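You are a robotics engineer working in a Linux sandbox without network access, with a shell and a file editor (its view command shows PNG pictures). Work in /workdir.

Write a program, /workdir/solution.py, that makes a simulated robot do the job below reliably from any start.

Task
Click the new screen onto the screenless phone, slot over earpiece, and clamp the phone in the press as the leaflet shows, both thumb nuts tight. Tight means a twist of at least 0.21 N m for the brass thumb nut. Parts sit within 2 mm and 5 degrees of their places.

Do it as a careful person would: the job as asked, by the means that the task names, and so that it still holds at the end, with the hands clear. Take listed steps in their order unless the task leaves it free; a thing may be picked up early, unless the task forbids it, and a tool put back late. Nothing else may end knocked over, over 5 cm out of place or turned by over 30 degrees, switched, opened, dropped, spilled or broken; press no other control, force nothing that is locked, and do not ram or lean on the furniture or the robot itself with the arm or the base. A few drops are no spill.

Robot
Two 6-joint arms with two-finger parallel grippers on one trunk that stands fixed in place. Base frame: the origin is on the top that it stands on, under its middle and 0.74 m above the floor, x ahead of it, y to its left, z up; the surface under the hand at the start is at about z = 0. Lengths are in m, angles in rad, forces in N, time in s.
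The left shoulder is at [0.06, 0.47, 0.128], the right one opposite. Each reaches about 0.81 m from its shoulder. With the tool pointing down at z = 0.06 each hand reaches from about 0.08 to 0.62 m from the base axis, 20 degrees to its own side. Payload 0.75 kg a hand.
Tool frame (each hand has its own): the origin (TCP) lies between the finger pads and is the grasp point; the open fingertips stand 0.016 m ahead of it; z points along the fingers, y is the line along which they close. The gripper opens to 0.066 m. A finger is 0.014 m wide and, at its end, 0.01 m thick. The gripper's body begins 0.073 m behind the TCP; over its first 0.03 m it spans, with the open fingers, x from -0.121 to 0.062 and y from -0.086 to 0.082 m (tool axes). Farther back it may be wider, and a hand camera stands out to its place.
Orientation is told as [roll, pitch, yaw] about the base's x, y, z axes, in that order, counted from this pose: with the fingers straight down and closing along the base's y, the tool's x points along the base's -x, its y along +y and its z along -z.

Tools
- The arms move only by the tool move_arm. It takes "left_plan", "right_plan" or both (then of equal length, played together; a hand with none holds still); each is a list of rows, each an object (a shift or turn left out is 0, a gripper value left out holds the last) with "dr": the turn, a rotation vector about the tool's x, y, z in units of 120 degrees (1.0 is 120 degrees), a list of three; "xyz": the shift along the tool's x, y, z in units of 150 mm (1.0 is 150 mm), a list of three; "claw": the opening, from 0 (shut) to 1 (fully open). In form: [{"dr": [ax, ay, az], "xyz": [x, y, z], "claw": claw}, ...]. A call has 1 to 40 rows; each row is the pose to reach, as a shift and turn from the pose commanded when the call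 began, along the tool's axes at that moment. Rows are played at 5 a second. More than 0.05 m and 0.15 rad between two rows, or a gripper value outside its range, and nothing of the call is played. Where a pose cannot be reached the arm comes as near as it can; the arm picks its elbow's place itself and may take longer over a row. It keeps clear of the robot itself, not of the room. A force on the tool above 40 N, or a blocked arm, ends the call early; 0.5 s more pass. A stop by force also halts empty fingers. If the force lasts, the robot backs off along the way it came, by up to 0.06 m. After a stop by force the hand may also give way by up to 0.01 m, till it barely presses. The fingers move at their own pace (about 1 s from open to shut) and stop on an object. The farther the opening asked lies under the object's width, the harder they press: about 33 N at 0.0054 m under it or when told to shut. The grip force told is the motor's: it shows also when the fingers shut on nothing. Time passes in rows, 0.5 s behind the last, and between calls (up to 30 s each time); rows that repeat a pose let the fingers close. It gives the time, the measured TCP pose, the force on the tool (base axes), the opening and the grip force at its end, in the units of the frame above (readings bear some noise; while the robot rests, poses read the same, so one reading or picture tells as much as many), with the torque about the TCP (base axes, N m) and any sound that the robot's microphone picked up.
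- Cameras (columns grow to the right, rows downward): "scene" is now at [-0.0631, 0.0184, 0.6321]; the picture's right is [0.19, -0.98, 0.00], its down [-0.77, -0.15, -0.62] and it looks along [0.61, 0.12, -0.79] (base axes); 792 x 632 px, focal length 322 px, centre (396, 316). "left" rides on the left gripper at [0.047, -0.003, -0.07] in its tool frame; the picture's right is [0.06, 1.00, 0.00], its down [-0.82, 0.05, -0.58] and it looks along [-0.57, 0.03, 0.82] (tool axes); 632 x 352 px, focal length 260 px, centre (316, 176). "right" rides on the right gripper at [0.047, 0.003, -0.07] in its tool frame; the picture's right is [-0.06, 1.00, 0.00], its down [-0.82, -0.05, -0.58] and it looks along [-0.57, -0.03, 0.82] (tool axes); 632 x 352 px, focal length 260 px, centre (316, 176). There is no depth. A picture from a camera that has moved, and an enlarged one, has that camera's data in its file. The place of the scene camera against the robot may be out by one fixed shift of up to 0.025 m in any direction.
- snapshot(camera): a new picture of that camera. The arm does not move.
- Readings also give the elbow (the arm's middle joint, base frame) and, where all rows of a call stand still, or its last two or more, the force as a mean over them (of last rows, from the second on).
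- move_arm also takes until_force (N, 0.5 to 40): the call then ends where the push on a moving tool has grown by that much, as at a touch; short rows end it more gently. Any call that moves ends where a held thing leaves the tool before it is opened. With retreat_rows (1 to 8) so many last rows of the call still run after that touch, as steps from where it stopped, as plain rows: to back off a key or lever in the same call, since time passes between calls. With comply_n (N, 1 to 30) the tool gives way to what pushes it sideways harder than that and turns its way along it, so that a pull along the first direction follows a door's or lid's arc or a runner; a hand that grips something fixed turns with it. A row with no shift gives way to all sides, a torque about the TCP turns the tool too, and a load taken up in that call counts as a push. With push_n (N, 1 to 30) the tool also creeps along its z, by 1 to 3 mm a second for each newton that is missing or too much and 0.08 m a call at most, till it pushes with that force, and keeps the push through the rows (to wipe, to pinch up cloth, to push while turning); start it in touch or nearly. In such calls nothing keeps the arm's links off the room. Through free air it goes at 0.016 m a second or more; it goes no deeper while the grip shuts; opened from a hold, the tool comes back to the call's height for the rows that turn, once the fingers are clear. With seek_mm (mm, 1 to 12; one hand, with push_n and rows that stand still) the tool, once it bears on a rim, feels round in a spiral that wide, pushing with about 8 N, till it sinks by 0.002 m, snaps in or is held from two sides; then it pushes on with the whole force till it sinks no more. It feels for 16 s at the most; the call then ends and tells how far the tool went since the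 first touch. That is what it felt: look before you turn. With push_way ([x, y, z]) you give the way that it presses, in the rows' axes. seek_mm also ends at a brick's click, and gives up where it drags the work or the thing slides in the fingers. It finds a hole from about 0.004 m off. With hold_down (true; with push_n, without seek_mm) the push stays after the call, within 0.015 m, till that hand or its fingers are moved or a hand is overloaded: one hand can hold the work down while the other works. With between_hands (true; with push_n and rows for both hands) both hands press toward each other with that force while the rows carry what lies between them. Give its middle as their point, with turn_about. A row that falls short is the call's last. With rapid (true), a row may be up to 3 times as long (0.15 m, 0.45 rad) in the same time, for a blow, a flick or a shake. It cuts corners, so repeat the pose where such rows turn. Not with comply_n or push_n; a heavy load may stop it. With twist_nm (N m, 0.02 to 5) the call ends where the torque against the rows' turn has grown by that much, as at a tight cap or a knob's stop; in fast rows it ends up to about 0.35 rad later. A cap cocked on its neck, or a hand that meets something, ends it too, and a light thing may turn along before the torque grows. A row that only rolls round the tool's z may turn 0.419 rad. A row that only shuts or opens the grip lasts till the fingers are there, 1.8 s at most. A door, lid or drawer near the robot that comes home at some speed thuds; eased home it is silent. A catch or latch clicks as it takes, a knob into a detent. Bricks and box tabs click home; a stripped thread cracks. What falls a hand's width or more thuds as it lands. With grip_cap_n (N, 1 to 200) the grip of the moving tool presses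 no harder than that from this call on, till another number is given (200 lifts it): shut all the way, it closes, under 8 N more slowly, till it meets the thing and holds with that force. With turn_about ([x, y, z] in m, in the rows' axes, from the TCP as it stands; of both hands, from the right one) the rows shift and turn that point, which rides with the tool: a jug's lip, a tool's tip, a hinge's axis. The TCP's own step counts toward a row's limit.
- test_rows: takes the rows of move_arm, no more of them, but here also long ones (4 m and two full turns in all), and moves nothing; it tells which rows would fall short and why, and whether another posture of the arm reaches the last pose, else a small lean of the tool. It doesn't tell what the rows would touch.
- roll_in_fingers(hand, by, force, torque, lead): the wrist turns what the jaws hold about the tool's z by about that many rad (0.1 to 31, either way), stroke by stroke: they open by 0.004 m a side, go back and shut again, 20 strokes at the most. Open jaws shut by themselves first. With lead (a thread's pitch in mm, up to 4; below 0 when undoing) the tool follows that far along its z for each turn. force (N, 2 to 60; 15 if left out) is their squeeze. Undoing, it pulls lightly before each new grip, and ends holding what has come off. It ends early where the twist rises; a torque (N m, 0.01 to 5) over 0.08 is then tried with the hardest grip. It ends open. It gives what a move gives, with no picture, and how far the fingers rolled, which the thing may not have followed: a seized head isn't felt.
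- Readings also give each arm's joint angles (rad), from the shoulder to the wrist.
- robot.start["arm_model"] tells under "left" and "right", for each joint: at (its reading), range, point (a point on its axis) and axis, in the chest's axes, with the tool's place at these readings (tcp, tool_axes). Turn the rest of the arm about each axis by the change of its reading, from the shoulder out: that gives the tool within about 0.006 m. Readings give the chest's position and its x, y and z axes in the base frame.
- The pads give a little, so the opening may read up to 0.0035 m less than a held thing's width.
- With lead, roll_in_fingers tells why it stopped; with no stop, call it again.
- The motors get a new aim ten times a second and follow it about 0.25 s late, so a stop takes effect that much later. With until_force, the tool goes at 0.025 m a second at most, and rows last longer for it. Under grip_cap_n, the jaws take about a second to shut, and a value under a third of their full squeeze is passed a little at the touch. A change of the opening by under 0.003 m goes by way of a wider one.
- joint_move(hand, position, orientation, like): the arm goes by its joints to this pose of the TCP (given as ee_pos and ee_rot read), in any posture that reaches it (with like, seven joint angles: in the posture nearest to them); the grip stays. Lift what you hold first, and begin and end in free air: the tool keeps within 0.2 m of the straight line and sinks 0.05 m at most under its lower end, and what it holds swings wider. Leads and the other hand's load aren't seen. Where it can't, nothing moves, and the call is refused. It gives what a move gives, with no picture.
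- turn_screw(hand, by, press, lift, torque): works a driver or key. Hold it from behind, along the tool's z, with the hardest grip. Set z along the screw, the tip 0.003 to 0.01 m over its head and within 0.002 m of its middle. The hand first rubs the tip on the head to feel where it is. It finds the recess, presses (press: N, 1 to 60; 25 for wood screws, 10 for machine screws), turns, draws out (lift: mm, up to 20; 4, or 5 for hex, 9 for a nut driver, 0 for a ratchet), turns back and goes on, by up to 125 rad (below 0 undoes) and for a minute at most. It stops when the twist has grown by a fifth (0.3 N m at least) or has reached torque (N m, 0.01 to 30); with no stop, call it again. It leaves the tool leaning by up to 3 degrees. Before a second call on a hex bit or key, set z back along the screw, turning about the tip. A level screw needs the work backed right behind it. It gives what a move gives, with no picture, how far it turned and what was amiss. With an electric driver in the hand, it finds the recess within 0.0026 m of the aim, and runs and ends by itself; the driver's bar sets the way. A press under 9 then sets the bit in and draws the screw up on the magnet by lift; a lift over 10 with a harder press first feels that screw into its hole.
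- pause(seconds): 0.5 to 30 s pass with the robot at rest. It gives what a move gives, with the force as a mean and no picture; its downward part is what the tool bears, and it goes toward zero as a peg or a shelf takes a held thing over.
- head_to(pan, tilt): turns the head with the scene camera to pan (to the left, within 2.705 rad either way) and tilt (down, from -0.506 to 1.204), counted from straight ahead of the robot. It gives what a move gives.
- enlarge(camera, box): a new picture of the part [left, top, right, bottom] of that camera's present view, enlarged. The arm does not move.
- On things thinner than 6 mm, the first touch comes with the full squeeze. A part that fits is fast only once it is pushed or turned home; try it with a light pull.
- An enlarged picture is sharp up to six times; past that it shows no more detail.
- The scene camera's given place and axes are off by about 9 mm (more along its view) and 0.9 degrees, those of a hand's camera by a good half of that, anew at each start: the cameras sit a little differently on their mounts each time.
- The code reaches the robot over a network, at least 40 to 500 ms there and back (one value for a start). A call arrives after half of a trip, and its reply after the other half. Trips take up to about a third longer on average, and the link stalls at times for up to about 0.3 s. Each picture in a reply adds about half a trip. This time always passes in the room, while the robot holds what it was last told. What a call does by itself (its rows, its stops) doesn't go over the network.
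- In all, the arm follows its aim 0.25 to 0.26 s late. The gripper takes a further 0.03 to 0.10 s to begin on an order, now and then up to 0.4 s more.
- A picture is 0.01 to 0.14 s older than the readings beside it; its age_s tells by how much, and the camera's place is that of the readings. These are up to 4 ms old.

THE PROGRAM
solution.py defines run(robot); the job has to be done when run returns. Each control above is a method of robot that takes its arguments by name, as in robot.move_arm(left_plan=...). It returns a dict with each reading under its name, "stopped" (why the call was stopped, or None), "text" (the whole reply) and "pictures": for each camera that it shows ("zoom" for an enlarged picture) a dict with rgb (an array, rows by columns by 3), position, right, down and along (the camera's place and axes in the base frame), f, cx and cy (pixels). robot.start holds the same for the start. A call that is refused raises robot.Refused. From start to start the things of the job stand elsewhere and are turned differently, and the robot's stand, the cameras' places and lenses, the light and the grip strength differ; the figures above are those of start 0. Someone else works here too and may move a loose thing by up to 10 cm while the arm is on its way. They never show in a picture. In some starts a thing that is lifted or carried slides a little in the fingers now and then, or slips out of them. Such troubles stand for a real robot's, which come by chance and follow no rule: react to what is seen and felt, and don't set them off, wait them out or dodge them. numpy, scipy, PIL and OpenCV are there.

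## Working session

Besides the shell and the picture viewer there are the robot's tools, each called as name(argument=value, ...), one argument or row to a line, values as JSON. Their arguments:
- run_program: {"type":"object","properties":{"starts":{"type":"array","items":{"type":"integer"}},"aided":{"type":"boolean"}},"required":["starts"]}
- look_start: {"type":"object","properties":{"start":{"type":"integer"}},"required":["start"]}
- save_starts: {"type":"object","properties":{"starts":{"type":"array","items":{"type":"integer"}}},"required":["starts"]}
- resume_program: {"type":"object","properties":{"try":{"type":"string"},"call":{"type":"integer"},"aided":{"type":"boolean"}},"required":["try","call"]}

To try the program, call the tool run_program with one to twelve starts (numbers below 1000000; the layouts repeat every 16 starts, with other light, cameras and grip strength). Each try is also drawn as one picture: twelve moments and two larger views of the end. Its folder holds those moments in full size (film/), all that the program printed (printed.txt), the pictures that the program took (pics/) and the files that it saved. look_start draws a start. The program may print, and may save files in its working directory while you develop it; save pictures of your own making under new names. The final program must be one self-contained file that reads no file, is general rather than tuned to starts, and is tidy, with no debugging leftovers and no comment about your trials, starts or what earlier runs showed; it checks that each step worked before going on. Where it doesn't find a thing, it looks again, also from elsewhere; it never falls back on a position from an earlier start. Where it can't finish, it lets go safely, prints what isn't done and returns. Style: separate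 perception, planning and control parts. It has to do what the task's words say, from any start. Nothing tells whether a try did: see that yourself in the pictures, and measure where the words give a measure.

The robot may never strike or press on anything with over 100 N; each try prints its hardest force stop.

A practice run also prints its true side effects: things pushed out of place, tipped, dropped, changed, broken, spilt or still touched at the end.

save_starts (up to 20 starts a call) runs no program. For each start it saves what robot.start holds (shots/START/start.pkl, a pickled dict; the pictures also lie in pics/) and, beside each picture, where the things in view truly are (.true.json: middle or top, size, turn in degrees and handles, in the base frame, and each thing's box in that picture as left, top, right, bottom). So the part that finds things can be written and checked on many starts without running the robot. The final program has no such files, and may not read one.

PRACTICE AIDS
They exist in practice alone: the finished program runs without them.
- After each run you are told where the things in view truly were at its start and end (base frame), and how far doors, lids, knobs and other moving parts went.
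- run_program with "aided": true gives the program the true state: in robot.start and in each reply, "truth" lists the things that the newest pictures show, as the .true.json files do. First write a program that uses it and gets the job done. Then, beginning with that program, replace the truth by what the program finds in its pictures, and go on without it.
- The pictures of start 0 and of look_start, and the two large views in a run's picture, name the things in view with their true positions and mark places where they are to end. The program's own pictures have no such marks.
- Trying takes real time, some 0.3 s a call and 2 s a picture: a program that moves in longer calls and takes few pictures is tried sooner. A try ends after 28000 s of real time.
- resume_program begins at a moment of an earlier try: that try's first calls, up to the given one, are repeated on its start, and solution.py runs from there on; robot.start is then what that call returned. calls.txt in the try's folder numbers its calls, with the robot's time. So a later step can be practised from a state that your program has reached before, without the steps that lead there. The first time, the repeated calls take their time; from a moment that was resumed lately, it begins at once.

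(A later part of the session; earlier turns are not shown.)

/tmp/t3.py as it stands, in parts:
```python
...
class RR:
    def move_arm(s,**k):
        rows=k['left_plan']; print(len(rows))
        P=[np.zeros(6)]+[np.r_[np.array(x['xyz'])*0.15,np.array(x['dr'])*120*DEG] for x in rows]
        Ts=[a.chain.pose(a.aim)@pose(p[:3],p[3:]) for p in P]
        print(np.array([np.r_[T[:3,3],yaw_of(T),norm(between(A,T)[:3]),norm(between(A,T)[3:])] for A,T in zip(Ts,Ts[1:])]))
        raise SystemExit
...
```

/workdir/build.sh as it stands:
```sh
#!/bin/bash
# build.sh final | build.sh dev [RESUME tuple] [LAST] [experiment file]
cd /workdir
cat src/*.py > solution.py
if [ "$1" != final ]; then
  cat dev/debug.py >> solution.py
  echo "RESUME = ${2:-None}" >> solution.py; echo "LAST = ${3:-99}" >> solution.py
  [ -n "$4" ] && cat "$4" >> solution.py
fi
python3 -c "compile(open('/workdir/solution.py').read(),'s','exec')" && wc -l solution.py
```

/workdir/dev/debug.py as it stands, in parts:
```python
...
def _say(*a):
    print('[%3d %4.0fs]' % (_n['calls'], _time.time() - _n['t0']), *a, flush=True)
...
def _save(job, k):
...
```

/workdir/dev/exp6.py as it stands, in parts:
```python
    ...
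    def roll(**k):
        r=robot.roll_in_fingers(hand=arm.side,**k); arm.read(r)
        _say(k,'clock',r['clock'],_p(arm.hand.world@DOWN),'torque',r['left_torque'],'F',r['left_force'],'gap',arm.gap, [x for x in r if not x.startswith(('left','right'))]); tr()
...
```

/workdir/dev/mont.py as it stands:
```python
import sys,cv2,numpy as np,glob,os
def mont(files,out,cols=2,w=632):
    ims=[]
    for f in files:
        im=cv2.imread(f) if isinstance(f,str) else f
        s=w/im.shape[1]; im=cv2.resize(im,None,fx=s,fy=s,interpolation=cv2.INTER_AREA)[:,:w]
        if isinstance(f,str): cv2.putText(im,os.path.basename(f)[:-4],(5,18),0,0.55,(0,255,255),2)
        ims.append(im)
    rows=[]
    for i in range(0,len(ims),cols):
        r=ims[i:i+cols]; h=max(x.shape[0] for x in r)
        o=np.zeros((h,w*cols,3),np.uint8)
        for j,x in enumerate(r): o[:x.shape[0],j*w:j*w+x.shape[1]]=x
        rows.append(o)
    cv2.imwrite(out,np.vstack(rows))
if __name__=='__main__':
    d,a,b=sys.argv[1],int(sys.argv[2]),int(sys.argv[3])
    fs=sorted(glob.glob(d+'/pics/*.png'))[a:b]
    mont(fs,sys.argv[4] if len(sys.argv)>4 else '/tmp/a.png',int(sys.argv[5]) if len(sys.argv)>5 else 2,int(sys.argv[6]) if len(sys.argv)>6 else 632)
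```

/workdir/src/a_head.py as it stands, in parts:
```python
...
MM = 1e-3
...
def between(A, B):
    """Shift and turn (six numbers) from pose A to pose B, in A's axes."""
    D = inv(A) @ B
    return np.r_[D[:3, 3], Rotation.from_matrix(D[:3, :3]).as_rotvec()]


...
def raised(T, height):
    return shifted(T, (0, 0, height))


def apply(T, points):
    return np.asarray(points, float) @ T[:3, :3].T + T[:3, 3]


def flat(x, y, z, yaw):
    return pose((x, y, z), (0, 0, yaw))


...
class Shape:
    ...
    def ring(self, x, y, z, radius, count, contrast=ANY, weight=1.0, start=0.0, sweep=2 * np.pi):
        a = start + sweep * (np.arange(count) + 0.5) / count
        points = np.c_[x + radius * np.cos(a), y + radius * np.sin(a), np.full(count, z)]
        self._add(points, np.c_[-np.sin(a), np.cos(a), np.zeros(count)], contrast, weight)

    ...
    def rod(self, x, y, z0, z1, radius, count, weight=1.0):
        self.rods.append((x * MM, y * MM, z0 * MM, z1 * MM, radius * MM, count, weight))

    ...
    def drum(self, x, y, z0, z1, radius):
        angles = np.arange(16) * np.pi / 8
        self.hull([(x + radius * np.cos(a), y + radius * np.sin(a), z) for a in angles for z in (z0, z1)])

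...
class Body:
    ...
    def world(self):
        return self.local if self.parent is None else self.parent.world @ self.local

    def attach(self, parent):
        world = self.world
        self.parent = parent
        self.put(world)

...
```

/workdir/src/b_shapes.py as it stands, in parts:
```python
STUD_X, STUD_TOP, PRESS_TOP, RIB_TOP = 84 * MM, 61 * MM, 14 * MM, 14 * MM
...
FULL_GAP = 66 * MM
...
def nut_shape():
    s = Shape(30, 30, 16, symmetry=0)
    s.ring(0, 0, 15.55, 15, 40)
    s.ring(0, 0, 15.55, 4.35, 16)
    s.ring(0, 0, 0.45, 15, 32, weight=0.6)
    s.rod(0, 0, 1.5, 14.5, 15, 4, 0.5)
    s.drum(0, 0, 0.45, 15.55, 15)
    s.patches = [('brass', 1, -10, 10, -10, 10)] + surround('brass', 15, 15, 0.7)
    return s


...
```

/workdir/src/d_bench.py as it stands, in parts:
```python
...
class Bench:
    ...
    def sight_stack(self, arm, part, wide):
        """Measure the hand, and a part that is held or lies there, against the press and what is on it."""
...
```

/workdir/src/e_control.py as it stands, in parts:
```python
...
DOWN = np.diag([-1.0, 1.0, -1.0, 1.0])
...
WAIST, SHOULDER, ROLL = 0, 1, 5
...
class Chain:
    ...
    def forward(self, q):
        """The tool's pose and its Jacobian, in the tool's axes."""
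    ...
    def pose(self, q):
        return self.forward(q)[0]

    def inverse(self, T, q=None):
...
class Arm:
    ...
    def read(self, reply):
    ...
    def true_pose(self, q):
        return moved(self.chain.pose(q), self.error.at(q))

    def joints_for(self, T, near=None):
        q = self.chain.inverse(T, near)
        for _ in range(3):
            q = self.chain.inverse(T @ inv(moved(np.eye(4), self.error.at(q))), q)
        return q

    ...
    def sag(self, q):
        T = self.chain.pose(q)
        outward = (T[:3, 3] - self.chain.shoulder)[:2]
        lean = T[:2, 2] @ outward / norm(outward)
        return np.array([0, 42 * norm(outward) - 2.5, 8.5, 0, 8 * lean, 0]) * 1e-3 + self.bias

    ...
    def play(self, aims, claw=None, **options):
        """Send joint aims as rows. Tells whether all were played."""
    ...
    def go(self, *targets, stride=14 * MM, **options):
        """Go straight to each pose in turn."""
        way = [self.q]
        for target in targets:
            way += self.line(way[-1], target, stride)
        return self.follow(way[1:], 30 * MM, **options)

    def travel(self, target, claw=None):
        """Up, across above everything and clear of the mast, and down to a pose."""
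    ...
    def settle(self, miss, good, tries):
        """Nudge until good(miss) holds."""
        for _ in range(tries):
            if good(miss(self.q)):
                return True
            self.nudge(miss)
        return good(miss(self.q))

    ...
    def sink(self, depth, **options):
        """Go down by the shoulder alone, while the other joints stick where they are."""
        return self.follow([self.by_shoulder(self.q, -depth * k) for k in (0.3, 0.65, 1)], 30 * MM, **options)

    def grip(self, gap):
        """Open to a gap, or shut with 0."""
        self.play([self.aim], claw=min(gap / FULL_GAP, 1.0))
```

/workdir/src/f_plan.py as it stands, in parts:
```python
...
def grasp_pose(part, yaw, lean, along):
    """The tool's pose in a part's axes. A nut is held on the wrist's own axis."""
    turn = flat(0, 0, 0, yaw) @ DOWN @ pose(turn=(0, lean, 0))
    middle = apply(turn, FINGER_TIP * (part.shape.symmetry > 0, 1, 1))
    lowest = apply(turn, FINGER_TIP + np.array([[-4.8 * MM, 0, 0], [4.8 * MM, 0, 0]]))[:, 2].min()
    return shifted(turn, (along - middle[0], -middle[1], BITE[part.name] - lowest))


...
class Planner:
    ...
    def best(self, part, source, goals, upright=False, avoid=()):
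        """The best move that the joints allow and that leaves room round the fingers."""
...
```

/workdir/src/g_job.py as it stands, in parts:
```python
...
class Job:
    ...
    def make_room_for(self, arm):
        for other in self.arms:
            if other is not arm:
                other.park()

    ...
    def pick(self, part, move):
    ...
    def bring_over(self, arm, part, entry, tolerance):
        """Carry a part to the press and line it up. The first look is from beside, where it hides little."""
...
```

```bash
cd /workdir; cut -c1-260 runs/017_start0/printed.txt | grep -v "^left_\|^right_"; ls runs/017_start0/pics
```

```text
5.96 times; it has an f, cx and cy of its own
       {'name': 'green phone mould', 'centre': [0.32, 0.06, 0.02], 'size': [0.194, 0.066, 0.012], 'yaw': -90.0, 'tilt': 0, 'foot_top_z': [0.014, 0.026]}
       {'name': 'screenless pink phone', 'centre': [0.32, 0.059, 0.026], 'size': [0.125, 0.059, 0.007], 'yaw': -90.0, 'tilt': 0, 'foot_top_z': [0.022, 0.029]}
       {'name': 'black press pad', 'centre': [0.32, 0.06, 0.033], 'size': [0.194, 0.056, 0.008], 'yaw': -90.0, 'tilt': 0, 'foot_top_z': [0.029, 0.038]}
       {'name': 'red pressure plate', 'centre': [0.321, 0.06, 0.042], 'size': [0.2, 0.054, 0.01], 'yaw': -90.0, 'tilt': 0, 'foot_top_z': [0.037, 0.048]}
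       {'name': 'new white screen', 'centre': [0.32, 0.059, 0.029], 'size': [0.122, 0.056, 0.002], 'yaw': -90.0, 'tilt': 0, 'foot_top_z': [0.028, 0.03]}
       {'name': 'brass thumb nut', 'centre': [0.32, 0.144, 0.055], 'size': [0.03, 0.03, 0.016], 'yaw': -3.0, 'tilt': 0, 'foot_top_z': [0.047, 0.063]}
[232  153s] (319.0 142.7 76.1 | -1.9 0.7 -77.9) [2.4, -2.6, -13.9] 0.0283
       {'name': 'green phone mould', 'centre': [0.32, 0.06, 0.02], 'size': [0.194, 0.066, 0.012], 'yaw': -90.0, 'tilt': 0, 'foot_top_z': [0.014, 0.026]}
       {'name': 'screenless pink phone', 'centre': [0.32, 0.059, 0.026], 'size': [0.125, 0.059, 0.007], 'yaw': -90.0, 'tilt': 0, 'foot_top_z': [0.022, 0.029]}
       {'name': 'black press pad', 'centre': [0.32, 0.06, 0.033], 'size': [0.194, 0.056, 0.008], 'yaw': -90.0, 'tilt': 0, 'foot_top_z': [0.029, 0.038]}
       {'name': 'red pressure plate', 'centre': [0.321, 0.06, 0.042], 'size': [0.2, 0.054, 0.01], 'yaw': -90.0, 'tilt': 0, 'foot_top_z': [0.037, 0.048]}
       {'name': 'new white screen', 'centre': [0.32, 0.059, 0.029], 'size': [0.122, 0.056, 0.002], 'yaw': -90.0, 'tilt': 0, 'foot_top_z': [0.028, 0.03]}
       {'name': 'brass thumb nut', 'centre': [0.32, 0.144, 0.055], 'size': [0.03, 0.03, 0.016], 'yaw': -3.0, 'tilt': 0, 'foot_top_z': [0.047, 0.063]}
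[234  157s] (319.0 143.1 77.3 | -2.0 1.0 -77.7) [4.0, -4.9, -17.8] 0.0284
       {'name': 'green phone mould', 'centre': [0.32, 0.06, 0.02], 'size': [0.194, 0.066, 0.012], 'yaw': -90.0, 'tilt': 0, 'foot_top_z': [0.014, 0.026]}
       {'name': 'screenless pink phone', 'centre': [0.32, 0.059, 0.026], 'size': [0.125, 0.059, 0.007], 'yaw': -90.0, 'tilt': 0, 'foot_top_z': [0.022, 0.029]}
       {'name': 'black press pad', 'centre': [0.32, 0.06, 0.033], 'size': [0.194, 0.056, 0.008], 'yaw': -90.0, 'tilt': 0, 'foot_top_z': [0.029, 0.038]}
       {'name': 'red pressure plate', 'centre': [0.321, 0.06, 0.042], 'size': [0.2, 0.054, 0.01], 'yaw': -90.0, 'tilt': 0, 'foot_top_z': [0.037, 0.048]}
       {'name': 'new white screen', 'centre': [0.32, 0.059, 0.029], 'size': [0.122, 0.056, 0.002], 'yaw': -90.0, 'tilt': 0, 'foot_top_z': [0.028, 0.03]}
       {'name': 'brass thumb nut', 'centre': [0.32, 0.144, 0.055], 'size': [0.03, 0.03, 0.016], 'yaw': -3.0, 'tilt': 0, 'foot_top_z': [0.047, 0.063]}
[236  162s]     move_arm stopped: stopped in row 3 (left hand): the held thing left the tool; the commanded pose is now the measured one ['stopped in row 3 (left hand): the held thing left the tool; the commanded pose is now the measured one']
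[236  162s] (318.2 144.2 84.8 | -2.5 1.7 -77.8) [-0.1, 1.0, 0.8] 0.0002
       {'name': 'green phone mould', 'centre': [0.32, 0.06, 0.02], 'size': [0.194, 0.066, 0.012], 'yaw': -90.0, 'tilt': 0, 'foot_top_z': [0.014, 0.026]}
       {'name': 'screenless pink phone', 'centre': [0.32, 0.059, 0.026], 'size': [0.125, 0.059, 0.007], 'yaw': -90.0, 'tilt': 0, 'foot_top_z': [0.022, 0.029]}
       {'name': 'black press pad', 'centre': [0.32, 0.06, 0.033], 'size': [0.194, 0.056, 0.008], 'yaw': -90.0, 'tilt': 0, 'foot_top_z': [0.029, 0.038]}
       {'name': 'red pressure plate', 'centre': [0.321, 0.06, 0.042], 'size': [0.2, 0.054, 0.01], 'yaw': -90.0, 'tilt': 0, 'foot_top_z': [0.037, 0.048]}
       {'name': 'new white screen', 'centre': [0.32, 0.059, 0.029], 'size': [0.122, 0.056, 0.002], 'yaw': -90.0, 'tilt': 0, 'foot_top_z': [0.028, 0.03]}
       {'name': 'brass thumb nut', 'centre': [0.32, 0.144, 0.055], 'size': [0.03, 0.03, 0.016], 'yaw': -2.0, 'tilt': 0, 'foot_top_z': [0.047, 0.063]}
276_zoom.json
276_zoom.png
278_left.json
278_left.png
280_left.json
280_left.png
283_left.json
283_left.png
285_left.json
285_left.png
286_zoom.json
286_zoom.png
```

```bash
cd /workdir && cat runs/017_start0/calls.txt | sed -n '205,240p'; ls runs/002_start0/pics runs/003_start0/pics | head -40; python3 - <<'E'
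import sys; sys.path.insert(0,'/workdir/dev')
from mont import mont
import glob
mont(sorted(glob.glob('/workdir/runs/002_start0/pics/*.png'))[:16],'/tmp/a.png',4,450)
E
```

```text
205 342.5 s snapshot
206 342.6 s enlarge
207 360.1 s roll_in_fingers
208 360.1 s snapshot
209 360.2 s enlarge
210 412.1 s roll_in_fingers
211 412.1 s snapshot
212 412.2 s enlarge
213 412.5 s snapshot
214 477.3 s roll_in_fingers
215 477.4 s snapshot
216 477.5 s snapshot
217 477.6 s enlarge
218 506.8 s roll_in_fingers
219 506.8 s snapshot
220 520.9 s roll_in_fingers
221 520.9 s snapshot
222 524.5 s roll_in_fingers
223 524.5 s snapshot
224 527.4 s roll_in_fingers
225 527.5 s snapshot
226 530.5 s roll_in_fingers
227 530.5 s snapshot
228 530.6 s snapshot
229 530.7 s enlarge
230 531.9 s pause
231 532.0 s snapshot
232 533.2 s move_arm
233 533.2 s snapshot
234 534.4 s move_arm
235 534.5 s snapshot
236 535.9 s move_arm
237 536.0 s snapshot
238 536.1 s enlarge
runs/002_start0/pics:
000_left.json
000_left.png
000_right.json
000_right.png
000_scene.json
000_scene.png
001_zoom.json
001_zoom.png
002_zoom.json
002_zoom.png
003_zoom.json
003_zoom.png
004_zoom.json
004_zoom.png
005_zoom.json
005_zoom.png
006_zoom.json
006_zoom.png
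007_zoom.json
007_zoom.png
008_zoom.json
008_zoom.png
009_zoom.json
009_zoom.png

runs/003_start0/pics:
000_left.json
000_left.png
000_right.json
000_right.png
000_scene.json
000_scene.png
027_right.json
027_right.png
030_right.json
030_right.png
031_scene.json
031_scene.png
```

View /tmp/a.png

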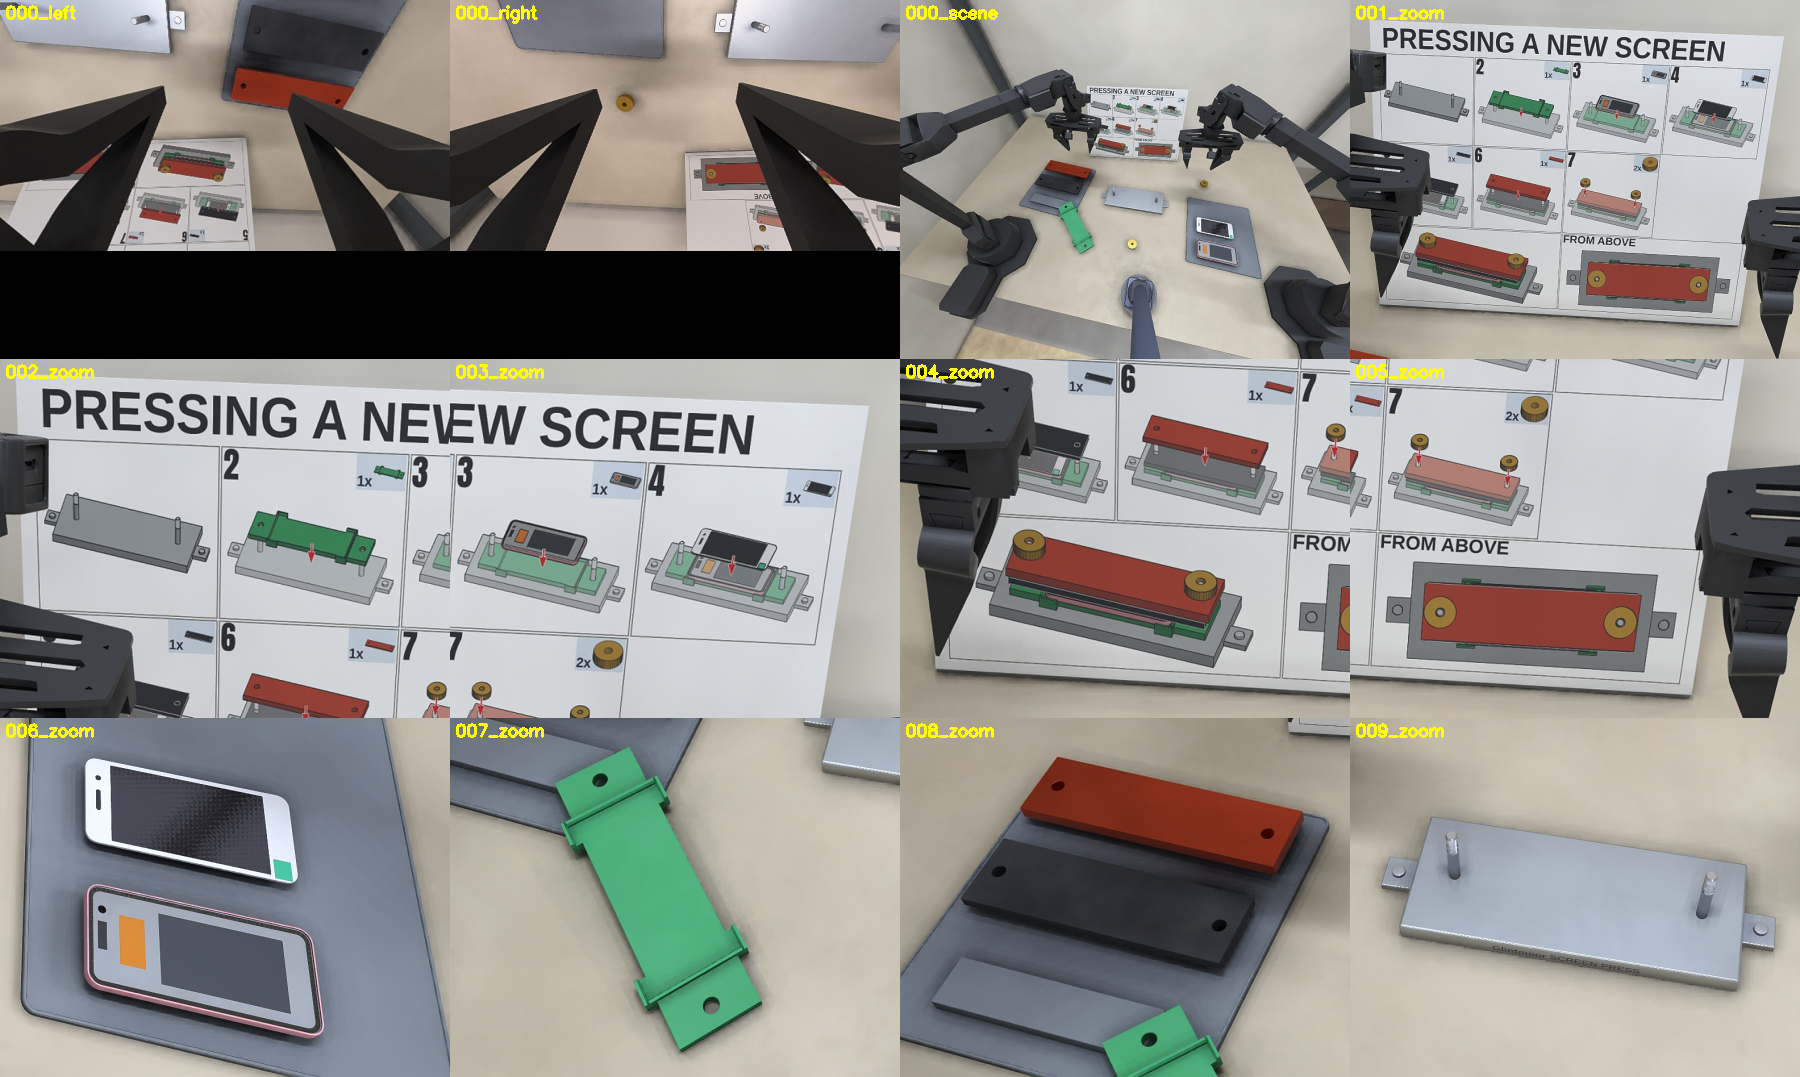

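```bash
cd /workdir && python3 - <<'E'
s=open('src/b_shapes.py').read()
s=s.replace("""    s.ring(0, 0, 0.45, 15, 32, weight=0.6)
    s.rod(0, 0, 1.5, 14.5, 15, 4, 0.5)
    s.drum(0, 0, 0.45, 15.55, 15)
""","""    s.ring(0, 0, 4.2, 15, 32, weight=0.6)
    s.rod(0, 0, 5, 14.5, 15, 4, 0.5)
    s.drum(0, 0, 4.2, 15.55, 15)
""")
open('src/b_shapes.py','w').write(s)
E
cat > dev/exp8.py <<'E'
def experiment(job):
    b=job.bench; robot=job.robot
    for n in b.nuts: n.shape=nut_shape()
    nut=max(b.nuts,key=lambda n:n.world[2,3]); arm=job.arms[0]
    def tr(all=False):
        r=robot.snapshot(camera='left')
        for t in r.get('truth',[]):
            if t['centre'][1]>-0.1 and t['centre'][1]<0.2 and t['centre'][0]<0.5 and (all or 'nut' in t['name']): print('      ',t)
    arm.read(robot.pause(seconds=0.5))
    # find the commanded pose by a joint move
    up=arm.chain.pose(arm.joints_for(flat(*nut.world[:2,3],0.11,-0.3)@DOWN))
    r=robot.move_arm(left_plan=[{'xyz':[0,0,-0.1]},{'xyz':[0,0,-0.2]}]); arm.read(r)
    arm.read(robot.joint_move(hand='left',position=up[:3,3].tolist(),orientation=Rotation.from_matrix((up@DOWN)[:3,:3]).as_euler('xyz').tolist()))
    arm.aim=arm.chain.inverse(up,arm.q); _say('lag',(arm.q-arm.aim-arm.sag(arm.q))*1e3)
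    nut.local=flat(*nut.world[:2,3],48*MM,-0.3)
    b.sight_stack(arm,nut,wide=True)
    G=grasp_pose(nut,0,0,0)
    T=flat(*nut.world[:2,3],nut.world[2,3],-0.3)@G
    arm.go(T,stride=6*MM)
    def miss(q):
        d=between(T,arm.true_pose(q)); return np.r_[d[:2],0.5*d[2],0.04*d[3:5]]
    arm.settle(miss,lambda m:np.abs(m).max()<0.6*MM,6)
    b.sight_stack(arm,nut,wide=False)
    arm.settle(miss,lambda m:np.abs(m).max()<0.6*MM,6)
    arm.grip(0); tr(True)
    for k in range(26):
        q=arm.aim.copy(); q[ROLL]+=0.1*np.sign(arm.chain.forward(q)[1][5,ROLL])
        arm.play([q,q,q]); _say(k,'roll',np.round([arm.q[ROLL],arm.aim[ROLL]],3),'torque',arm.reply['left_torque'],'heard',arm.reply.get('heard'))
        if k%3==2: tr()
        if abs(arm.reply['left_torque'][2])>1.0: break
    tr(True)
E
./build.sh dev "('015_start0',8,219)" 99 dev/exp8.py
```

```text
1609 solution.py
```

resume_program(
  try="016_start0",
  call=219,
  aided=true,
)

```text
start 0: the program ran to its end; ended at 554 s after 47 calls; force stops 0; side effects: pr nut0 is still touched; picture: runs/018_start0/film.png
truly, at the start (base frame, m): green phone mould middle [0.169, 0.252, 0.014], turned -137.0 degrees; screenless pink phone middle [0.165, -0.232, 0.018], turned -93.0 degrees; black press pad middle [0.329, 0.379, 0.018], turned -95.0 degrees; red pressure plate middle [0.411, 0.371, 0.019], turned -95.0 degrees; new white screen middle [0.251, -0.236, 0.015], turned -93.0 degrees; brass thumb nut middle [0.141, 0.04, 0.008], turned 117.0 degrees; brass thumb nut middle [0.447, -0.216, 0.008], turned 65.0 degrees; grey press mat middle [0.327, 0.379, 0.007], turned -95.0 degrees; grey screen mat middle [0.242, -0.258, 0.007], turned -93.0 degrees; screen press leaflet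 middle [0.639, 0.113, 0.133], turned -84.0 degrees
truly, at the end (base frame, m): green phone mould middle [0.32, 0.06, 0.02], turned -90.0 degrees; screenless pink phone middle [0.32, 0.059, 0.026], turned -90.0 degrees; black press pad middle [0.32, 0.06, 0.033], turned -90.0 degrees; red pressure plate middle [0.32, 0.06, 0.042], turned -90.0 degrees; new white screen middle [0.32, 0.059, 0.029], turned -90.0 degrees; brass thumb nut middle [0.32, 0.144, 0.055], turned -71.0 degrees; brass thumb nut middle [0.447, -0.216, 0.008], turned 65.0 degrees; grey press mat middle [0.327, 0.379, 0.007], turned -95.0 degrees; screen press leaflet middle [0.639, 0.113, 0.133], turned -84.0 degrees; grey screen mat middle [0.242, -0.258, 0.007], turned -93.0 degrees
ment/run 3 rows; at (318.8 140.2 71.0 | 0.2 0.5 -136.9) lag [-0.6 -1.5  0.1 -2.7 -1.9  6.8] F [0.4, -2.6, 1.1] gap 28.9
[258  187s] 20 roll [-1.51 -1.52] torque [0.09, 0.05, 0.02] heard None
       {'name': 'brass thumb nut', 'centre': [0.32, 0.144, 0.055], 'size': [0.03, 0.03, 0.016], 'yaw': -43.0, 'tilt': 0, 'foot_top_z': [0.047, 0.063]}
[260  191s]     l experiment/run 3 rows; at (318.8 140.3 71.0 | 0.3 0.6 -142.5) lag [-0.3 -2.5  1.6 -3.4 -4.1  9.3] F [-0.3, -1.1, 0.0] gap 28.9
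[260  191s] 21 roll [-1.61 -1.62] torque [-0.17, -0.05, 0.08] heard None
[261  194s]     l experiment/run 3 rows; at (318.8 140.3 71.0 | 0.2 0.5 -148.1) lag [-0.4 -2.4  1.4 -3.  -3.8 12. ] F [0.9, -1.0, 0.7] gap 28.9
[261  194s] 22 roll [-1.7  -1.72] torque [-0.13, 0.04, 0.05] heard None
[262  196s]     l experiment/run 3 rows; at (318.8 140.4 71.0 | 0.2 0.5 -154.0) lag [-0.2 -2.5  1.7 -3.6 -4.2  9.5] F [1.1, -0.7, 0.7] gap 28.9
[262  196s] 23 roll [-1.81 -1.82] torque [-0.13, -0.02, 0.05] heard None
       {'name': 'brass thumb nut', 'centre': [0.32, 0.144, 0.055], 'size': [0.03, 0.03, 0.016], 'yaw': -60.0, 'tilt': 0, 'foot_top_z': [0.047, 0.063]}
[264  200s]     l experiment/run 3 rows; at (318.8 140.4 71.0 | 0.1 0.5 -159.5) lag [-0.1 -2.2  1.  -3.7 -3.3 13.6] F [-0.6, -1.0, -0.9] gap 28.9
[264  200s] 24 roll [-1.9  -1.92] torque [-0.15, -0.04, 0.07] heard None
[265  203s]     l experiment/run 3 rows; at (318.8 140.4 71.0 | -0.0 0.5 -165.5) lag [-0.1 -2.   0.7 -3.8 -2.8  8.6] F [0.6, -1.6, 0.6] gap 28.9
[265  203s] 25 roll [-2.01 -2.02] torque [-0.15, 0.05, 0.05] heard None
       {'name': 'green phone mould', 'centre': [0.32, 0.06, 0.02], 'size': [0.194, 0.066, 0.012], 'yaw': -90.0, 'tilt': 0, 'foot_top_z': [0.014, 0.026]}
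       {'name': 'screenless pink phone', 'centre': [0.32, 0.059, 0.026], 'size': [0.125, 0.059, 0.007], 'yaw': -90.0, 'tilt': 0, 'foot_top_z': [0.022, 0.029]}
       {'name': 'black press pad', 'centre': [0.32, 0.06, 0.033], 'size': [0.194, 0.056, 0.008], 'yaw': -90.0, 'tilt': 0, 'foot_top_z': [0.029, 0.038]}
       {'name': 'red pressure plate', 'centre': [0.32, 0.06, 0.042], 'size': [0.2, 0.054, 0.01], 'yaw': -90.0, 'tilt': 0, 'foot_top_z': [0.037, 0.048]}
       {'name': 'new white screen', 'centre': [0.32, 0.059, 0.029], 'size': [0.122, 0.056, 0.002], 'yaw': -90.0, 'tilt': 0, 'foot_top_z': [0.027, 0.03]}
       {'name': 'brass thumb nut', 'centre': [0.32, 0.144, 0.055], 'size': [0.03, 0.03, 0.016], 'yaw': -71.0, 'tilt': 0, 'foot_top_z': [0.047, 0.063]}
```

```bash
cd /workdir; cut -c1-220 runs/018_start0/printed.txt | grep -v "l experiment/run 3 rows"
```

```text
[222  109s] lag [-1.5   9.13 -9.6  -2.71  3.51 -7.21]
[224  117s] stack nut True {'wide': True} hand moved (-1.16 0.24 0.65 | 0.52 0.30 0.19) err (-1.65 0.40 -0.47 | -0.27 1.33 -1.53)
[224  117s]        c.press:0.91/78 c.mould:0.80/26 c.phone:0.75/20 c.screen:0.50/20 c.pad:0.79/54 c.plate:1.00/66 c.nut:0.92/79 f.press:0.94/139 f.mould:1.00/64 f.phone:0.10/20 f.screen:0.50/20 f.pad:0.98/56 f.plate:1.00
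[224  117s]        part moved (-0.06 0.48 0.29 | 0.06 -0.18 -0.01) in press (83.8 -0.4 47.9 | -0.0 -0.2 -107.2) in hand (1.0 -1.7 -48.9 | -0.6 -2.0 0.5)
[224  117s]        scene-only shift (base) [ 2.39  0.98 -3.78] rot [ 0.29  0.04 -0.  ]
[225  122s]     l go 7 rows; at (320.0 140.1 72.1 | -0.2 -0.2 -17.2) lag [-2.1 -3.8 -1.5  1.3  0.5 -2.1] F [1.2, -1.4, 0.5] gap 44.5
[226  123s]     l nudge 3 rows; at (319.3 138.6 72.0 | -0.7 -0.2 -17.1) lag [ 0.4 -5.5  0.6  4.1 -4.8 -2. ] F [-0.5, 0.6, -0.1] gap 44.5
[227  124s]     l nudge 3 rows; at (318.9 140.3 70.9 | -0.2 0.2 -17.2) lag [-0.4 -1.6 -0.3  1.7  2.2  0.1] F [0.3, -0.8, -0.5] gap 44.5
[229  128s] stack nut True {'wide': False} hand moved (0.27 -0.36 0.61 | -0.16 -0.21 -0.10) err (-1.30 0.03 0.26 | -0.49 1.09 -1.63)
[229  128s]        c.press:0.98/65 c.mould:1.00/30 c.phone:0.90/21 c.screen:0.63/19 c.pad:0.89/39 c.plate:1.00/51 c.nut:0.94/79 f.press:0.88/133 f.mould:0.98/64 f.phone:0.00/21 f.screen:0.95/20 f.pad:1.00/56 f.plate:0.97
[229  128s]        part moved (-0.10 0.08 -0.02 | -0.07 0.35 -0.00) in press (83.9 -0.3 47.9 | -0.1 0.1 -107.2) in hand (0.4 0.4 -22.0 | 0.0 0.2 -0.1)
[229  128s]        scene-only shift (base) [ 2.81  1.03 -4.19] rot [ 0.52 -0.27  0.  ]
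[230  130s]     l grip/experiment 1 rows; at (319.3 140.1 70.7 | -0.1 -0.2 -17.1) lag [-1.  -2.6  0.3 -1.1 -0.9 -0.5] F [0.3, -0.3, -0.6] gap 28.9
       {'name': 'green phone mould', 'centre': [0.32, 0.06, 0.02], 'size': [0.194, 0.066, 0.012], 'yaw': -90.0, 'tilt': 0, 'foot_top_z': [0.014, 0.026]}
       {'name': 'screenless pink phone', 'centre': [0.32, 0.059, 0.026], 'size': [0.125, 0.059, 0.007], 'yaw': -90.0, 'tilt': 0, 'foot_top_z': [0.022, 0.029]}
       {'name': 'black press pad', 'centre': [0.32, 0.06, 0.034], 'size': [0.194, 0.056, 0.008], 'yaw': -90.0, 'tilt': 0, 'foot_top_z': [0.03, 0.038]}
       {'name': 'red pressure plate', 'centre': [0.321, 0.06, 0.043], 'size': [0.2, 0.054, 0.01], 'yaw': -90.0, 'tilt': 0, 'foot_top_z': [0.038, 0.048]}
       {'name': 'new white screen', 'centre': [0.32, 0.059, 0.029], 'size': [0.122, 0.056, 0.002], 'yaw': -90.0, 'tilt': 0, 'foot_top_z': [0.028, 0.03]}
       {'name': 'brass thumb nut', 'centre': [0.32, 0.144, 0.056], 'size': [0.03, 0.03, 0.016], 'yaw': 77.0, 'tilt': 0, 'foot_top_z': [0.048, 0.064]}
[232  133s] 0 roll [0.49 0.48] torque [-0.1, 0.14, 0.03] heard None
[233  135s] 1 roll [0.4  0.38] torque [-0.36, 0.0, 0.05] heard None
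[234  137s] 2 roll [0.3  0.28] torque [-0.36, 0.05, 0.06] heard None
       {'name': 'brass thumb nut', 'centre': [0.32, 0.144, 0.056], 'size': [0.03, 0.03, 0.016], 'yaw': 60.0, 'tilt': 0, 'foot_top_z': [0.048, 0.064]}
[236  140s] 3 roll [0.19 0.18] torque [-0.34, 0.03, 0.04] heard None
[237  142s] 4 roll [0.09 0.08] torque [-0.34, 0.02, 0.07] heard None
[238  144s] 5 roll [-0.01 -0.02] torque [0.02, 0.21, 0.02] heard None
       {'name': 'brass thumb nut', 'centre': [0.32, 0.144, 0.056], 'size': [0.03, 0.03, 0.016], 'yaw': 43.0, 'tilt': 0, 'foot_top_z': [0.048, 0.064]}
[240  148s] 6 roll [-0.1  -0.12] torque [-0.34, 0.08, 0.03] heard None
[241  150s] 7 roll [-0.2  -0.22] torque [-0.3, 0.12, 0.05] heard None
[242  152s] 8 roll [-0.31 -0.32] torque [-0.32, 0.12, 0.04] heard None
       {'name': 'brass thumb nut', 'centre': [0.32, 0.144, 0.056], 'size': [0.03, 0.03, 0.016], 'yaw': 26.0, 'tilt': 0, 'foot_top_z': [0.048, 0.064]}
[244  156s]     move_arm stopped: None ['heard: pop']
[244  156s] 9 roll [-0.41 -0.42] torque [-0.2, 0.11, 0.09] heard pop
[245  159s]     move_arm stopped: None ['heard: snap']
[245  159s] 10 roll [-0.51 -0.52] torque [-0.23, 0.18, 0.03] heard snap
[246  161s]     move_arm stopped: None ['heard: pop']
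[246  161s] 11 roll [-0.61 -0.62] torque [0.09, 0.28, 0.02] heard pop
       {'name': 'brass thumb nut', 'centre': [0.32, 0.144, 0.055], 'size': [0.03, 0.03, 0.016], 'yaw': 8.0, 'tilt': 0, 'foot_top_z': [0.047, 0.063]}
[248  165s] 12 roll [-0.71 -0.72] torque [-0.21, 0.11, 0.04] heard None
[249  167s] 13 roll [-0.81 -0.82] torque [-0.15, 0.12, 0.05] heard None
[250  170s] 14 roll [-0.91 -0.92] torque [-0.15, 0.05, 0.05] heard None
       {'name': 'brass thumb nut', 'centre': [0.32, 0.144, 0.055], 'size': [0.03, 0.03, 0.016], 'yaw': -9.0, 'tilt': 0, 'foot_top_z': [0.047, 0.063]}
[252  173s] 15 roll [-1.01 -1.02] torque [0.12, 0.16, 0.04] heard None
[253  176s] 16 roll [-1.1  -1.12] torque [-0.16, 0.02, 0.03] heard None
[254  179s] 17 roll [-1.21 -1.22] torque [0.12, 0.1, 0.04] heard None
       {'name': 'brass thumb nut', 'centre': [0.32, 0.144, 0.055], 'size': [0.03, 0.03, 0.016], 'yaw': -26.0, 'tilt': 0, 'foot_top_z': [0.047, 0.063]}
[256  182s] 18 roll [-1.3  -1.32] torque [-0.22, -0.08, 0.02] heard None
[257  185s] 19 roll [-1.4  -1.42] torque [-0.23, -0.03, 0.07] heard None
[258  187s] 20 roll [-1.51 -1.52] torque [0.09, 0.05, 0.02] heard None
       {'name': 'brass thumb nut', 'centre': [0.32, 0.144, 0.055], 'size': [0.03, 0.03, 0.016], 'yaw': -43.0, 'tilt': 0, 'foot_top_z': [0.047, 0.063]}
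[260  191s] 21 roll [-1.61 -1.62] torque [-0.17, -0.05, 0.08] heard None
[261  194s] 22 roll [-1.7  -1.72] torque [-0.13, 0.04, 0.05] heard None
[262  196s] 23 roll [-1.81 -1.82] torque [-0.13, -0.02, 0.05] heard None
       {'name': 'brass thumb nut', 'centre': [0.32, 0.144, 0.055], 'size': [0.03, 0.03, 0.016], 'yaw': -60.0, 'tilt': 0, 'foot_top_z': [0.047, 0.063]}
[264  200s] 24 roll [-1.9  -1.92] torque [-0.15, -0.04, 0.07] heard None
[265  203s] 25 roll [-2.01 -2.02] torque [-0.15, 0.05, 0.05] heard None
       {'name': 'green phone mould', 'centre': [0.32, 0.06, 0.02], 'size': [0.194, 0.066, 0.012], 'yaw': -90.0, 'tilt': 0, 'foot_top_z': [0.014, 0.026]}
       {'name': 'screenless pink phone', 'centre': [0.32, 0.059, 0.026], 'size': [0.125, 0.059, 0.007], 'yaw': -90.0, 'tilt': 0, 'foot_top_z': [0.022, 0.029]}
       {'name': 'black press pad', 'centre': [0.32, 0.06, 0.033], 'size': [0.194, 0.056, 0.008], 'yaw': -90.0, 'tilt': 0, 'foot_top_z': [0.029, 0.038]}
       {'name': 'red pressure plate', 'centre': [0.32, 0.06, 0.042], 'size': [0.2, 0.054, 0.01], 'yaw': -90.0, 'tilt': 0, 'foot_top_z': [0.037, 0.048]}
       {'name': 'new white screen', 'centre': [0.32, 0.059, 0.029], 'size': [0.122, 0.056, 0.002], 'yaw': -90.0, 'tilt': 0, 'foot_top_z': [0.027, 0.03]}
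       {'name': 'brass thumb nut', 'centre': [0.32, 0.144, 0.055], 'size': [0.03, 0.03, 0.016], 'yaw': -71.0, 'tilt': 0, 'foot_top_z': [0.047, 0.063]}
```

```bash
cd /workdir && grep -n "heard" runs/01[0-4]*/printed.txt | cut -c1-250; grep -n "experiment\|sink" runs/013_start0/printed.txt | cut -c1-200; grep "24[0-6] .*l experiment\|23[0-9] .*l experiment" runs/018_start0/printed.txt | cut -c1-200
```

```text
runs/013_start0/printed.txt:8:[126  270s]     move_arm stopped: None ['heard: snap']
runs/014_start0/printed.txt:3:[124    7s]     move_arm stopped: None ['heard: snap']
[232  133s]     l experiment/run 3 rows; at (319.3 140.0 70.8 | -0.0 -0.1 -22.5) lag [-1.3 -2.3 -0.3 -0.6 -0.1  5.1] F [0.2, -0.1, 0.5] gap 28.9
[233  135s]     l experiment/run 3 rows; at (319.3 140.0 71.1 | 0.1 -0.1 -27.8) lag [-0.5 -1.9 -0.9 -2.8  0.4 14.8] F [-0.9, 1.5, 0.3] gap 28.9
[234  137s]     l experiment/run 3 rows; at (319.2 140.0 71.3 | 0.1 -0.0 -33.5) lag [-1.2 -1.8 -0.6 -1.2 -0.1 12.5] F [-1.4, 0.4, 0.2] gap 28.9
[236  140s]     l experiment/run 3 rows; at (319.0 140.0 71.6 | 0.1 0.0 -39.4) lag [-1.4 -1.8 -0.6 -0.8 -0.1 10.2] F [-1.4, 0.8, -0.3] gap 28.9
[237  142s]     l experiment/run 3 rows; at (318.9 140.0 71.8 | 0.2 -0.0 -45.3) lag [-1.  -2.4  0.3 -1.6 -1.5  7.9] F [-0.6, 1.6, 0.1] gap 28.9
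[238  144s]     l experiment/run 3 rows; at (318.8 140.1 72.0 | 0.3 0.1 -50.8) lag [-1.2 -2.1 -0.2 -1.2 -0.7 10.6] F [0.1, -0.7, 0.7] gap 28.9
[240  148s]     l experiment/run 3 rows; at (318.8 140.2 72.0 | 0.3 0.1 -56.4) lag [-1.4 -2.  -0.3 -1.  -0.3 12.3] F [-0.8, 0.7, 0.3] gap 28.9
[241  150s]     l experiment/run 3 rows; at (318.8 140.3 72.0 | 0.4 0.1 -62.2) lag [-1.1 -2.6  0.6 -1.7 -1.5 11.9] F [-0.8, 0.9, -0.5] gap 28.9
[242  152s]     l experiment/run 3 rows; at (318.8 140.3 71.9 | 0.4 0.2 -68.1) lag [-1.1 -2.  -0.3 -1.7 -0.3  9. ] F [-1.0, 1.2, 0.0] gap 28.9
[244  156s]     l experiment/run 3 rows; at (318.9 140.3 71.8 | 0.4 0.3 -73.9) lag [-0.9 -1.5 -0.7 -2.1  0.2  9.3] F [-0.8, 0.2, -0.3] gap 28.9
[245  159s]     l experiment/run 3 rows; at (319.0 140.3 71.8 | 0.4 0.4 -79.7) lag [-1.  -1.8 -0.2 -2.  -0.5  8.3] F [-0.8, 0.8, -0.4] gap 28.9
[246  161s]     l experiment/run 3 rows; at (319.0 140.2 71.8 | 0.3 0.4 -85.6) lag [-1.7 -2.4  0.7 -0.3 -1.9  3.8] F [0.7, -1.1, -0.5] gap 28.9
```

```bash
cd /workdir && cut -c1-220 runs/013_start0/printed.txt | head -30; cat dev/exp3.py
```

```text
[122  262s]     r g/grip 1 rows; at (320.4 56.2 83.3 | -0.2 -20.4 89.8) lag [ 0.3 13.8  3.8 -2.8 -8.3  3.3] F [-0.1, 0.5, -1.6] gap 0.0
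(319.5 54.7 48.6 | -0.1 -20.4 90.2)
[123  264s]     r g/follow 6 rows; at (319.0 55.9 54.2 | 0.2 -20.6 89.8) lag [ 0.3  1.7 -0.7  5.7 -3.7  2.1] F [0.2, -0.9, -0.2] gap 0.0
[125  268s] stack screen True {'wide': False} hand moved (-0.39 -0.23 -0.37 | -0.02 -0.02 -0.02) err (7.48 -1.79 -0.27 | -0.69 1.38 -3.59)
[125  268s]        c.press:1.00/15 c.phone:0.73/15 c.screen:0.98/35 f.press:0.92/224 f.mould:0.96/133 f.phone:0.66/32 f.screen:0.99/71
[125  268s]        part moved (0.41 -0.88 0.07 | 0.24 -0.02 -0.08) in press (-0.3 0.2 28.6 | 0.3 0.3 -180.0) in hand (-9.2 0.5 -24.2 | 0.4 -20.3 -179.9)
[125  268s]        scene-only shift (base) [ 1.66  0.37 -2.56] rot [ 0.6  -0.19 -0.04]
[126  270s]     move_arm stopped: None ['heard: snap']
[126  270s]     r g/follow 3 rows; at (318.5 54.7 47.3 | -0.4 -20.5 90.0) lag [-1.7  0.3 -2.5  3.3 -5.   2.3] F [2.2, 4.0, 2.3] gap 0.0
[127  272s]     r g/follow 3 rows; at (319.1 56.4 47.2 | -0.6 -21.0 89.9) lag [  0.8 -20.4   0.2  -2.1 -10.1   8.7] F [0.0, -0.4, 3.5] gap 0.0
[128  275s]     r g/follow 3 rows; at (319.1 56.5 46.8 | -0.5 -21.1 89.9) lag [  0.4 -25.3 -10.6   2.4  -3.5   9.9] F [0.1, -1.6, 12.6] gap 0.0
[129  277s]     r g/follow 3 rows; at (319.1 56.6 46.8 | -0.5 -21.2 89.9) lag [  0.3 -30.4 -15.1   1.7   9.   11.8] F [-3.0, -7.0, 13.4] gap 0.0
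[130  278s]     r g/follow 3 rows; at (319.2 56.9 46.7 | -0.6 -21.6 90.0) lag [ -0.3 -38.5 -12.    4.4   7.5   8.6] F [-3.9, -7.9, 18.4] gap 0.0
[131  280s]     r g/follow 3 rows; at (319.4 57.2 46.6 | -0.8 -21.8 90.2) lag [ -0.7 -44.6 -13.6   8.6  11.1   6.2] F [-5.6, -11.7, 20.8] gap 0.0
[132  282s]     r g/follow 3 rows; at (319.7 57.7 46.5 | -0.8 -22.2 90.1) lag [ -1.5 -52.9 -14.   11.4  13.4   7. ] F [-6.7, -13.4, 25.3] gap 0.0
[133  284s]     r g/follow 3 rows; at (320.2 58.8 46.4 | -1.0 -22.6 90.1) lag [ -3.8 -59.6 -17.3  11.2  15.5   8.8] F [-7.5, -15.6, 31.4] gap 0.0
[134  286s]     move_arm stopped: stopped in row 3 (right hand): the force on the tool passed its limit at 47 N (the readings are from after the stop); the commanded pose is now the measured one ['stops so far: 1, the ha
[134  286s]     r g/follow 3 rows; at (320.8 59.8 47.1 | -1.2 -23.0 90.1) lag [-0.  0.  0.  0.  0. -0.] F [-0.5, -2.6, 3.7] gap 0.8
[135  288s]     move_arm stopped: None ['stops so far: 1, the hardest at 47 N']
[135  288s]     r g/follow 5 rows; at (319.0 53.8 71.1 | -0.3 -20.1 90.1) lag [-0.6  4.   0.8 -2.  -0.8  0.5] F [2.0, 2.3, 0.0] gap 0.0
[136  289s]     move_arm stopped: None ['stops so far: 1, the hardest at 47 N']
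[136  289s]     r g/grip 1 rows; at (319.1 53.9 70.6 | -0.3 -20.2 90.1) lag [-1.   3.8  3.4 -0.4 -4.8 -1.1] F [2.1, 4.0, 0.9] gap 65.3
[138  293s] stack screen True {'wide': False} hand moved (0.43 0.14 -0.05 | 0.08 0.19 0.00) err (8.00 -1.74 -0.27 | -0.58 1.58 -3.58)
[138  293s]        c.press:0.88/97 c.mould:0.93/43 c.phone:0.97/32 c.screen:0.98/104 f.press:0.93/229 f.mould:0.95/141 f.phone:0.45/38 f.screen:0.97/86
[138  293s]        part moved (-1.48 0.91 -1.10 | -0.16 -0.07 -0.03) in press (1.2 -0.7 27.5 | 0.2 0.2 180.0) in hand (-10.7 -0.3 -41.6 | -0.2 -19.7 -180.0)
[138  293s]        scene-only shift (base) [-1.17 -0.4   1.62] rot [ 0.86 -0.09 -0.32]
def experiment(job):
    b=job.bench; arm=job.arms[1]; robot=job.robot
    arm.grip(0)
    G=shifted(grasp_pose(b.screen,np.pi,-20*DEG,0),(0,0,1.3*MM+2*MM))
    print(_p(b.screen.world@G@DOWN))
    arm.go(raised(b.screen.world@G,6*MM))
    b.sight_stack(arm,b.screen,wide=False)
    base=arm.joints_for(b.screen.world@G,arm.q)
    for d in (0,4,8,12,16,20,25,30,36):
        arm.follow([arm.joints_for(raised(b.screen.world@G,-d*MM),base)],30*MM,rest=False)
    arm.go(raised(b.screen.world@G,25*MM)); arm.grip(0.066)
    b.sight_stack(arm,b.screen,wide=False)
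```

```bash
cd /workdir && python3 - <<'E'
s=open('src/e_control.py').read()
s=s.replace('''    def grip(self, gap):''','''    def roll(self, angle, pace=0.4, **options):
        """Turn the hand about its own axis, clockwise from above. Gives the angle that it turned."""
        before, count = self.q[ROLL], int(abs(angle) / pace) + 1
        self.play([self.aim - np.eye(6)[ROLL] * angle * (k + 1) / count for k in range(count)], **options)
        return before - self.q[ROLL]

    def grip(self, gap):''')
open('src/e_control.py','w').write(s)
E
cat > dev/exp9.py <<'E'
def experiment(job):
    b=job.bench; robot=job.robot
    for n in b.nuts: n.shape=nut_shape()
    A=max(b.nuts,key=lambda n:n.world[2,3]); B=min(b.nuts,key=lambda n:n.world[2,3]); L,R=job.arms
    def tr(arm,all=False):
        r=robot.snapshot(camera=arm.side)
        print('      ',[(t['name'][:9],t['yaw'],t['tilt'],t['foot_top_z']) for t in r.get('truth',[]) if t['centre'][1]>-0.1 and t['centre'][1]<0.2 and t['centre'][0]<0.5 and (all or 'nut' in t['name'])])
    def come(arm,nut):
        job.make_room_for(arm)
        T=flat(*nut.world[:2,3],nut.world[2,3],0)@grasp_pose(nut,0,0,0)
        q=arm.joints_for(T); T=T@pose(turn=(0,0,q[ROLL]))
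        arm.travel(raised(T,18*MM),claw=40*MM/FULL_GAP)
        b.sight_stack(arm,nut,wide=True)
        arm.go(T,stride=6*MM)
        centre(arm,nut)
    def centre(arm,nut):
        def miss(q):
            T=arm.true_pose(q); return np.r_[(apply(T,(0,0,13*MM))-nut.world[:3,3]-(0,0,8.8*MM))*(1,1,0.4),0.04*T[:2,2]]
        arm.settle(miss,lambda m:np.abs(m).max()<0.6*MM,6)
    def small(arm,nut,n,step,limit):
        arm.grip(0)
        for k in range(n):
            arm.roll(step,0.1); tz=arm.reply[arm.side+'_torque'][2]
            _say('SMALL',arm.side,k,'roll %.3f lag %.3f'%(arm.q[ROLL],arm.q[ROLL]-arm.aim[ROLL]),'torque',tz,'heard',arm.reply.get('heard'))
            if tz>limit: break
        arm.roll(arm.aim[ROLL]-arm.q[ROLL]); arm.grip(38*MM); tr(arm,True)
    arm=L
    arm.read(robot.move_arm(left_plan=[{'xyz':[0,0,-0.1]},{'xyz':[0,0,-0.2]}]))
    up=pose((0.3,0.2,0.21))@DOWN
    arm.read(robot.joint_move(hand='left',position=up[:3,3].tolist(),orientation=[0,0,0])); arm.aim=arm.chain.inverse(up,arm.q); arm.parked=False
    A.local=flat(*apply(b.press.world,(STUD_X,0,0))[:2],48*MM,0); b.stack.append(A)
    stud=apply(b.press.world,[-STUD_X,0,0])
    goals=[flat(stud[0],stud[1],STUD_TOP,y) for y in (np.pi/2,)]
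    move=job.planner.best(B,B.world,goals,upright=True); arm=move.arm
    _say(job.pick(B,move), arm.gap)
    _say(job.bring_over(arm,B,lambda:move.goal,0.5*MM))
    arm.sink(B.world[2,3]-STUD_TOP+7*MM,rest=False)
    b.sight_stack(arm,B,wide=False); tr(arm)
    B.attach(None); total=0
    for k in range(12):
        turn=min(arm.aim[ROLL]+2.3,37.5-total)
        total+=arm.roll(turn,twist_nm=0.1); _say('STROKE',k,total,arm.reply[arm.side+'_torque'],arm.reply['clock'])
        arm.grip(38*MM); 
        B.local=flat(*stud[:2],55.3*MM-total*1.25*MM/2/np.pi,0)
        if k in (0,4) or total>37.3:
            arm.roll(arm.aim[ROLL]); b.sight_stack(arm,B,wide=False); centre(arm,B); tr(arm)
        if total>37.3: break
        arm.roll(arm.aim[ROLL]-2.3); arm.grip(0)
    b.stack.append(B)
    _save(job,9)
    arm.roll(arm.aim[ROLL]-2.0)
    small(arm,B,12,0.2,0.2)
    _save(job,10)
E
./build.sh dev "('015_start0',8,219)" 99 dev/exp9.py
```

```text
1637 solution.py
```

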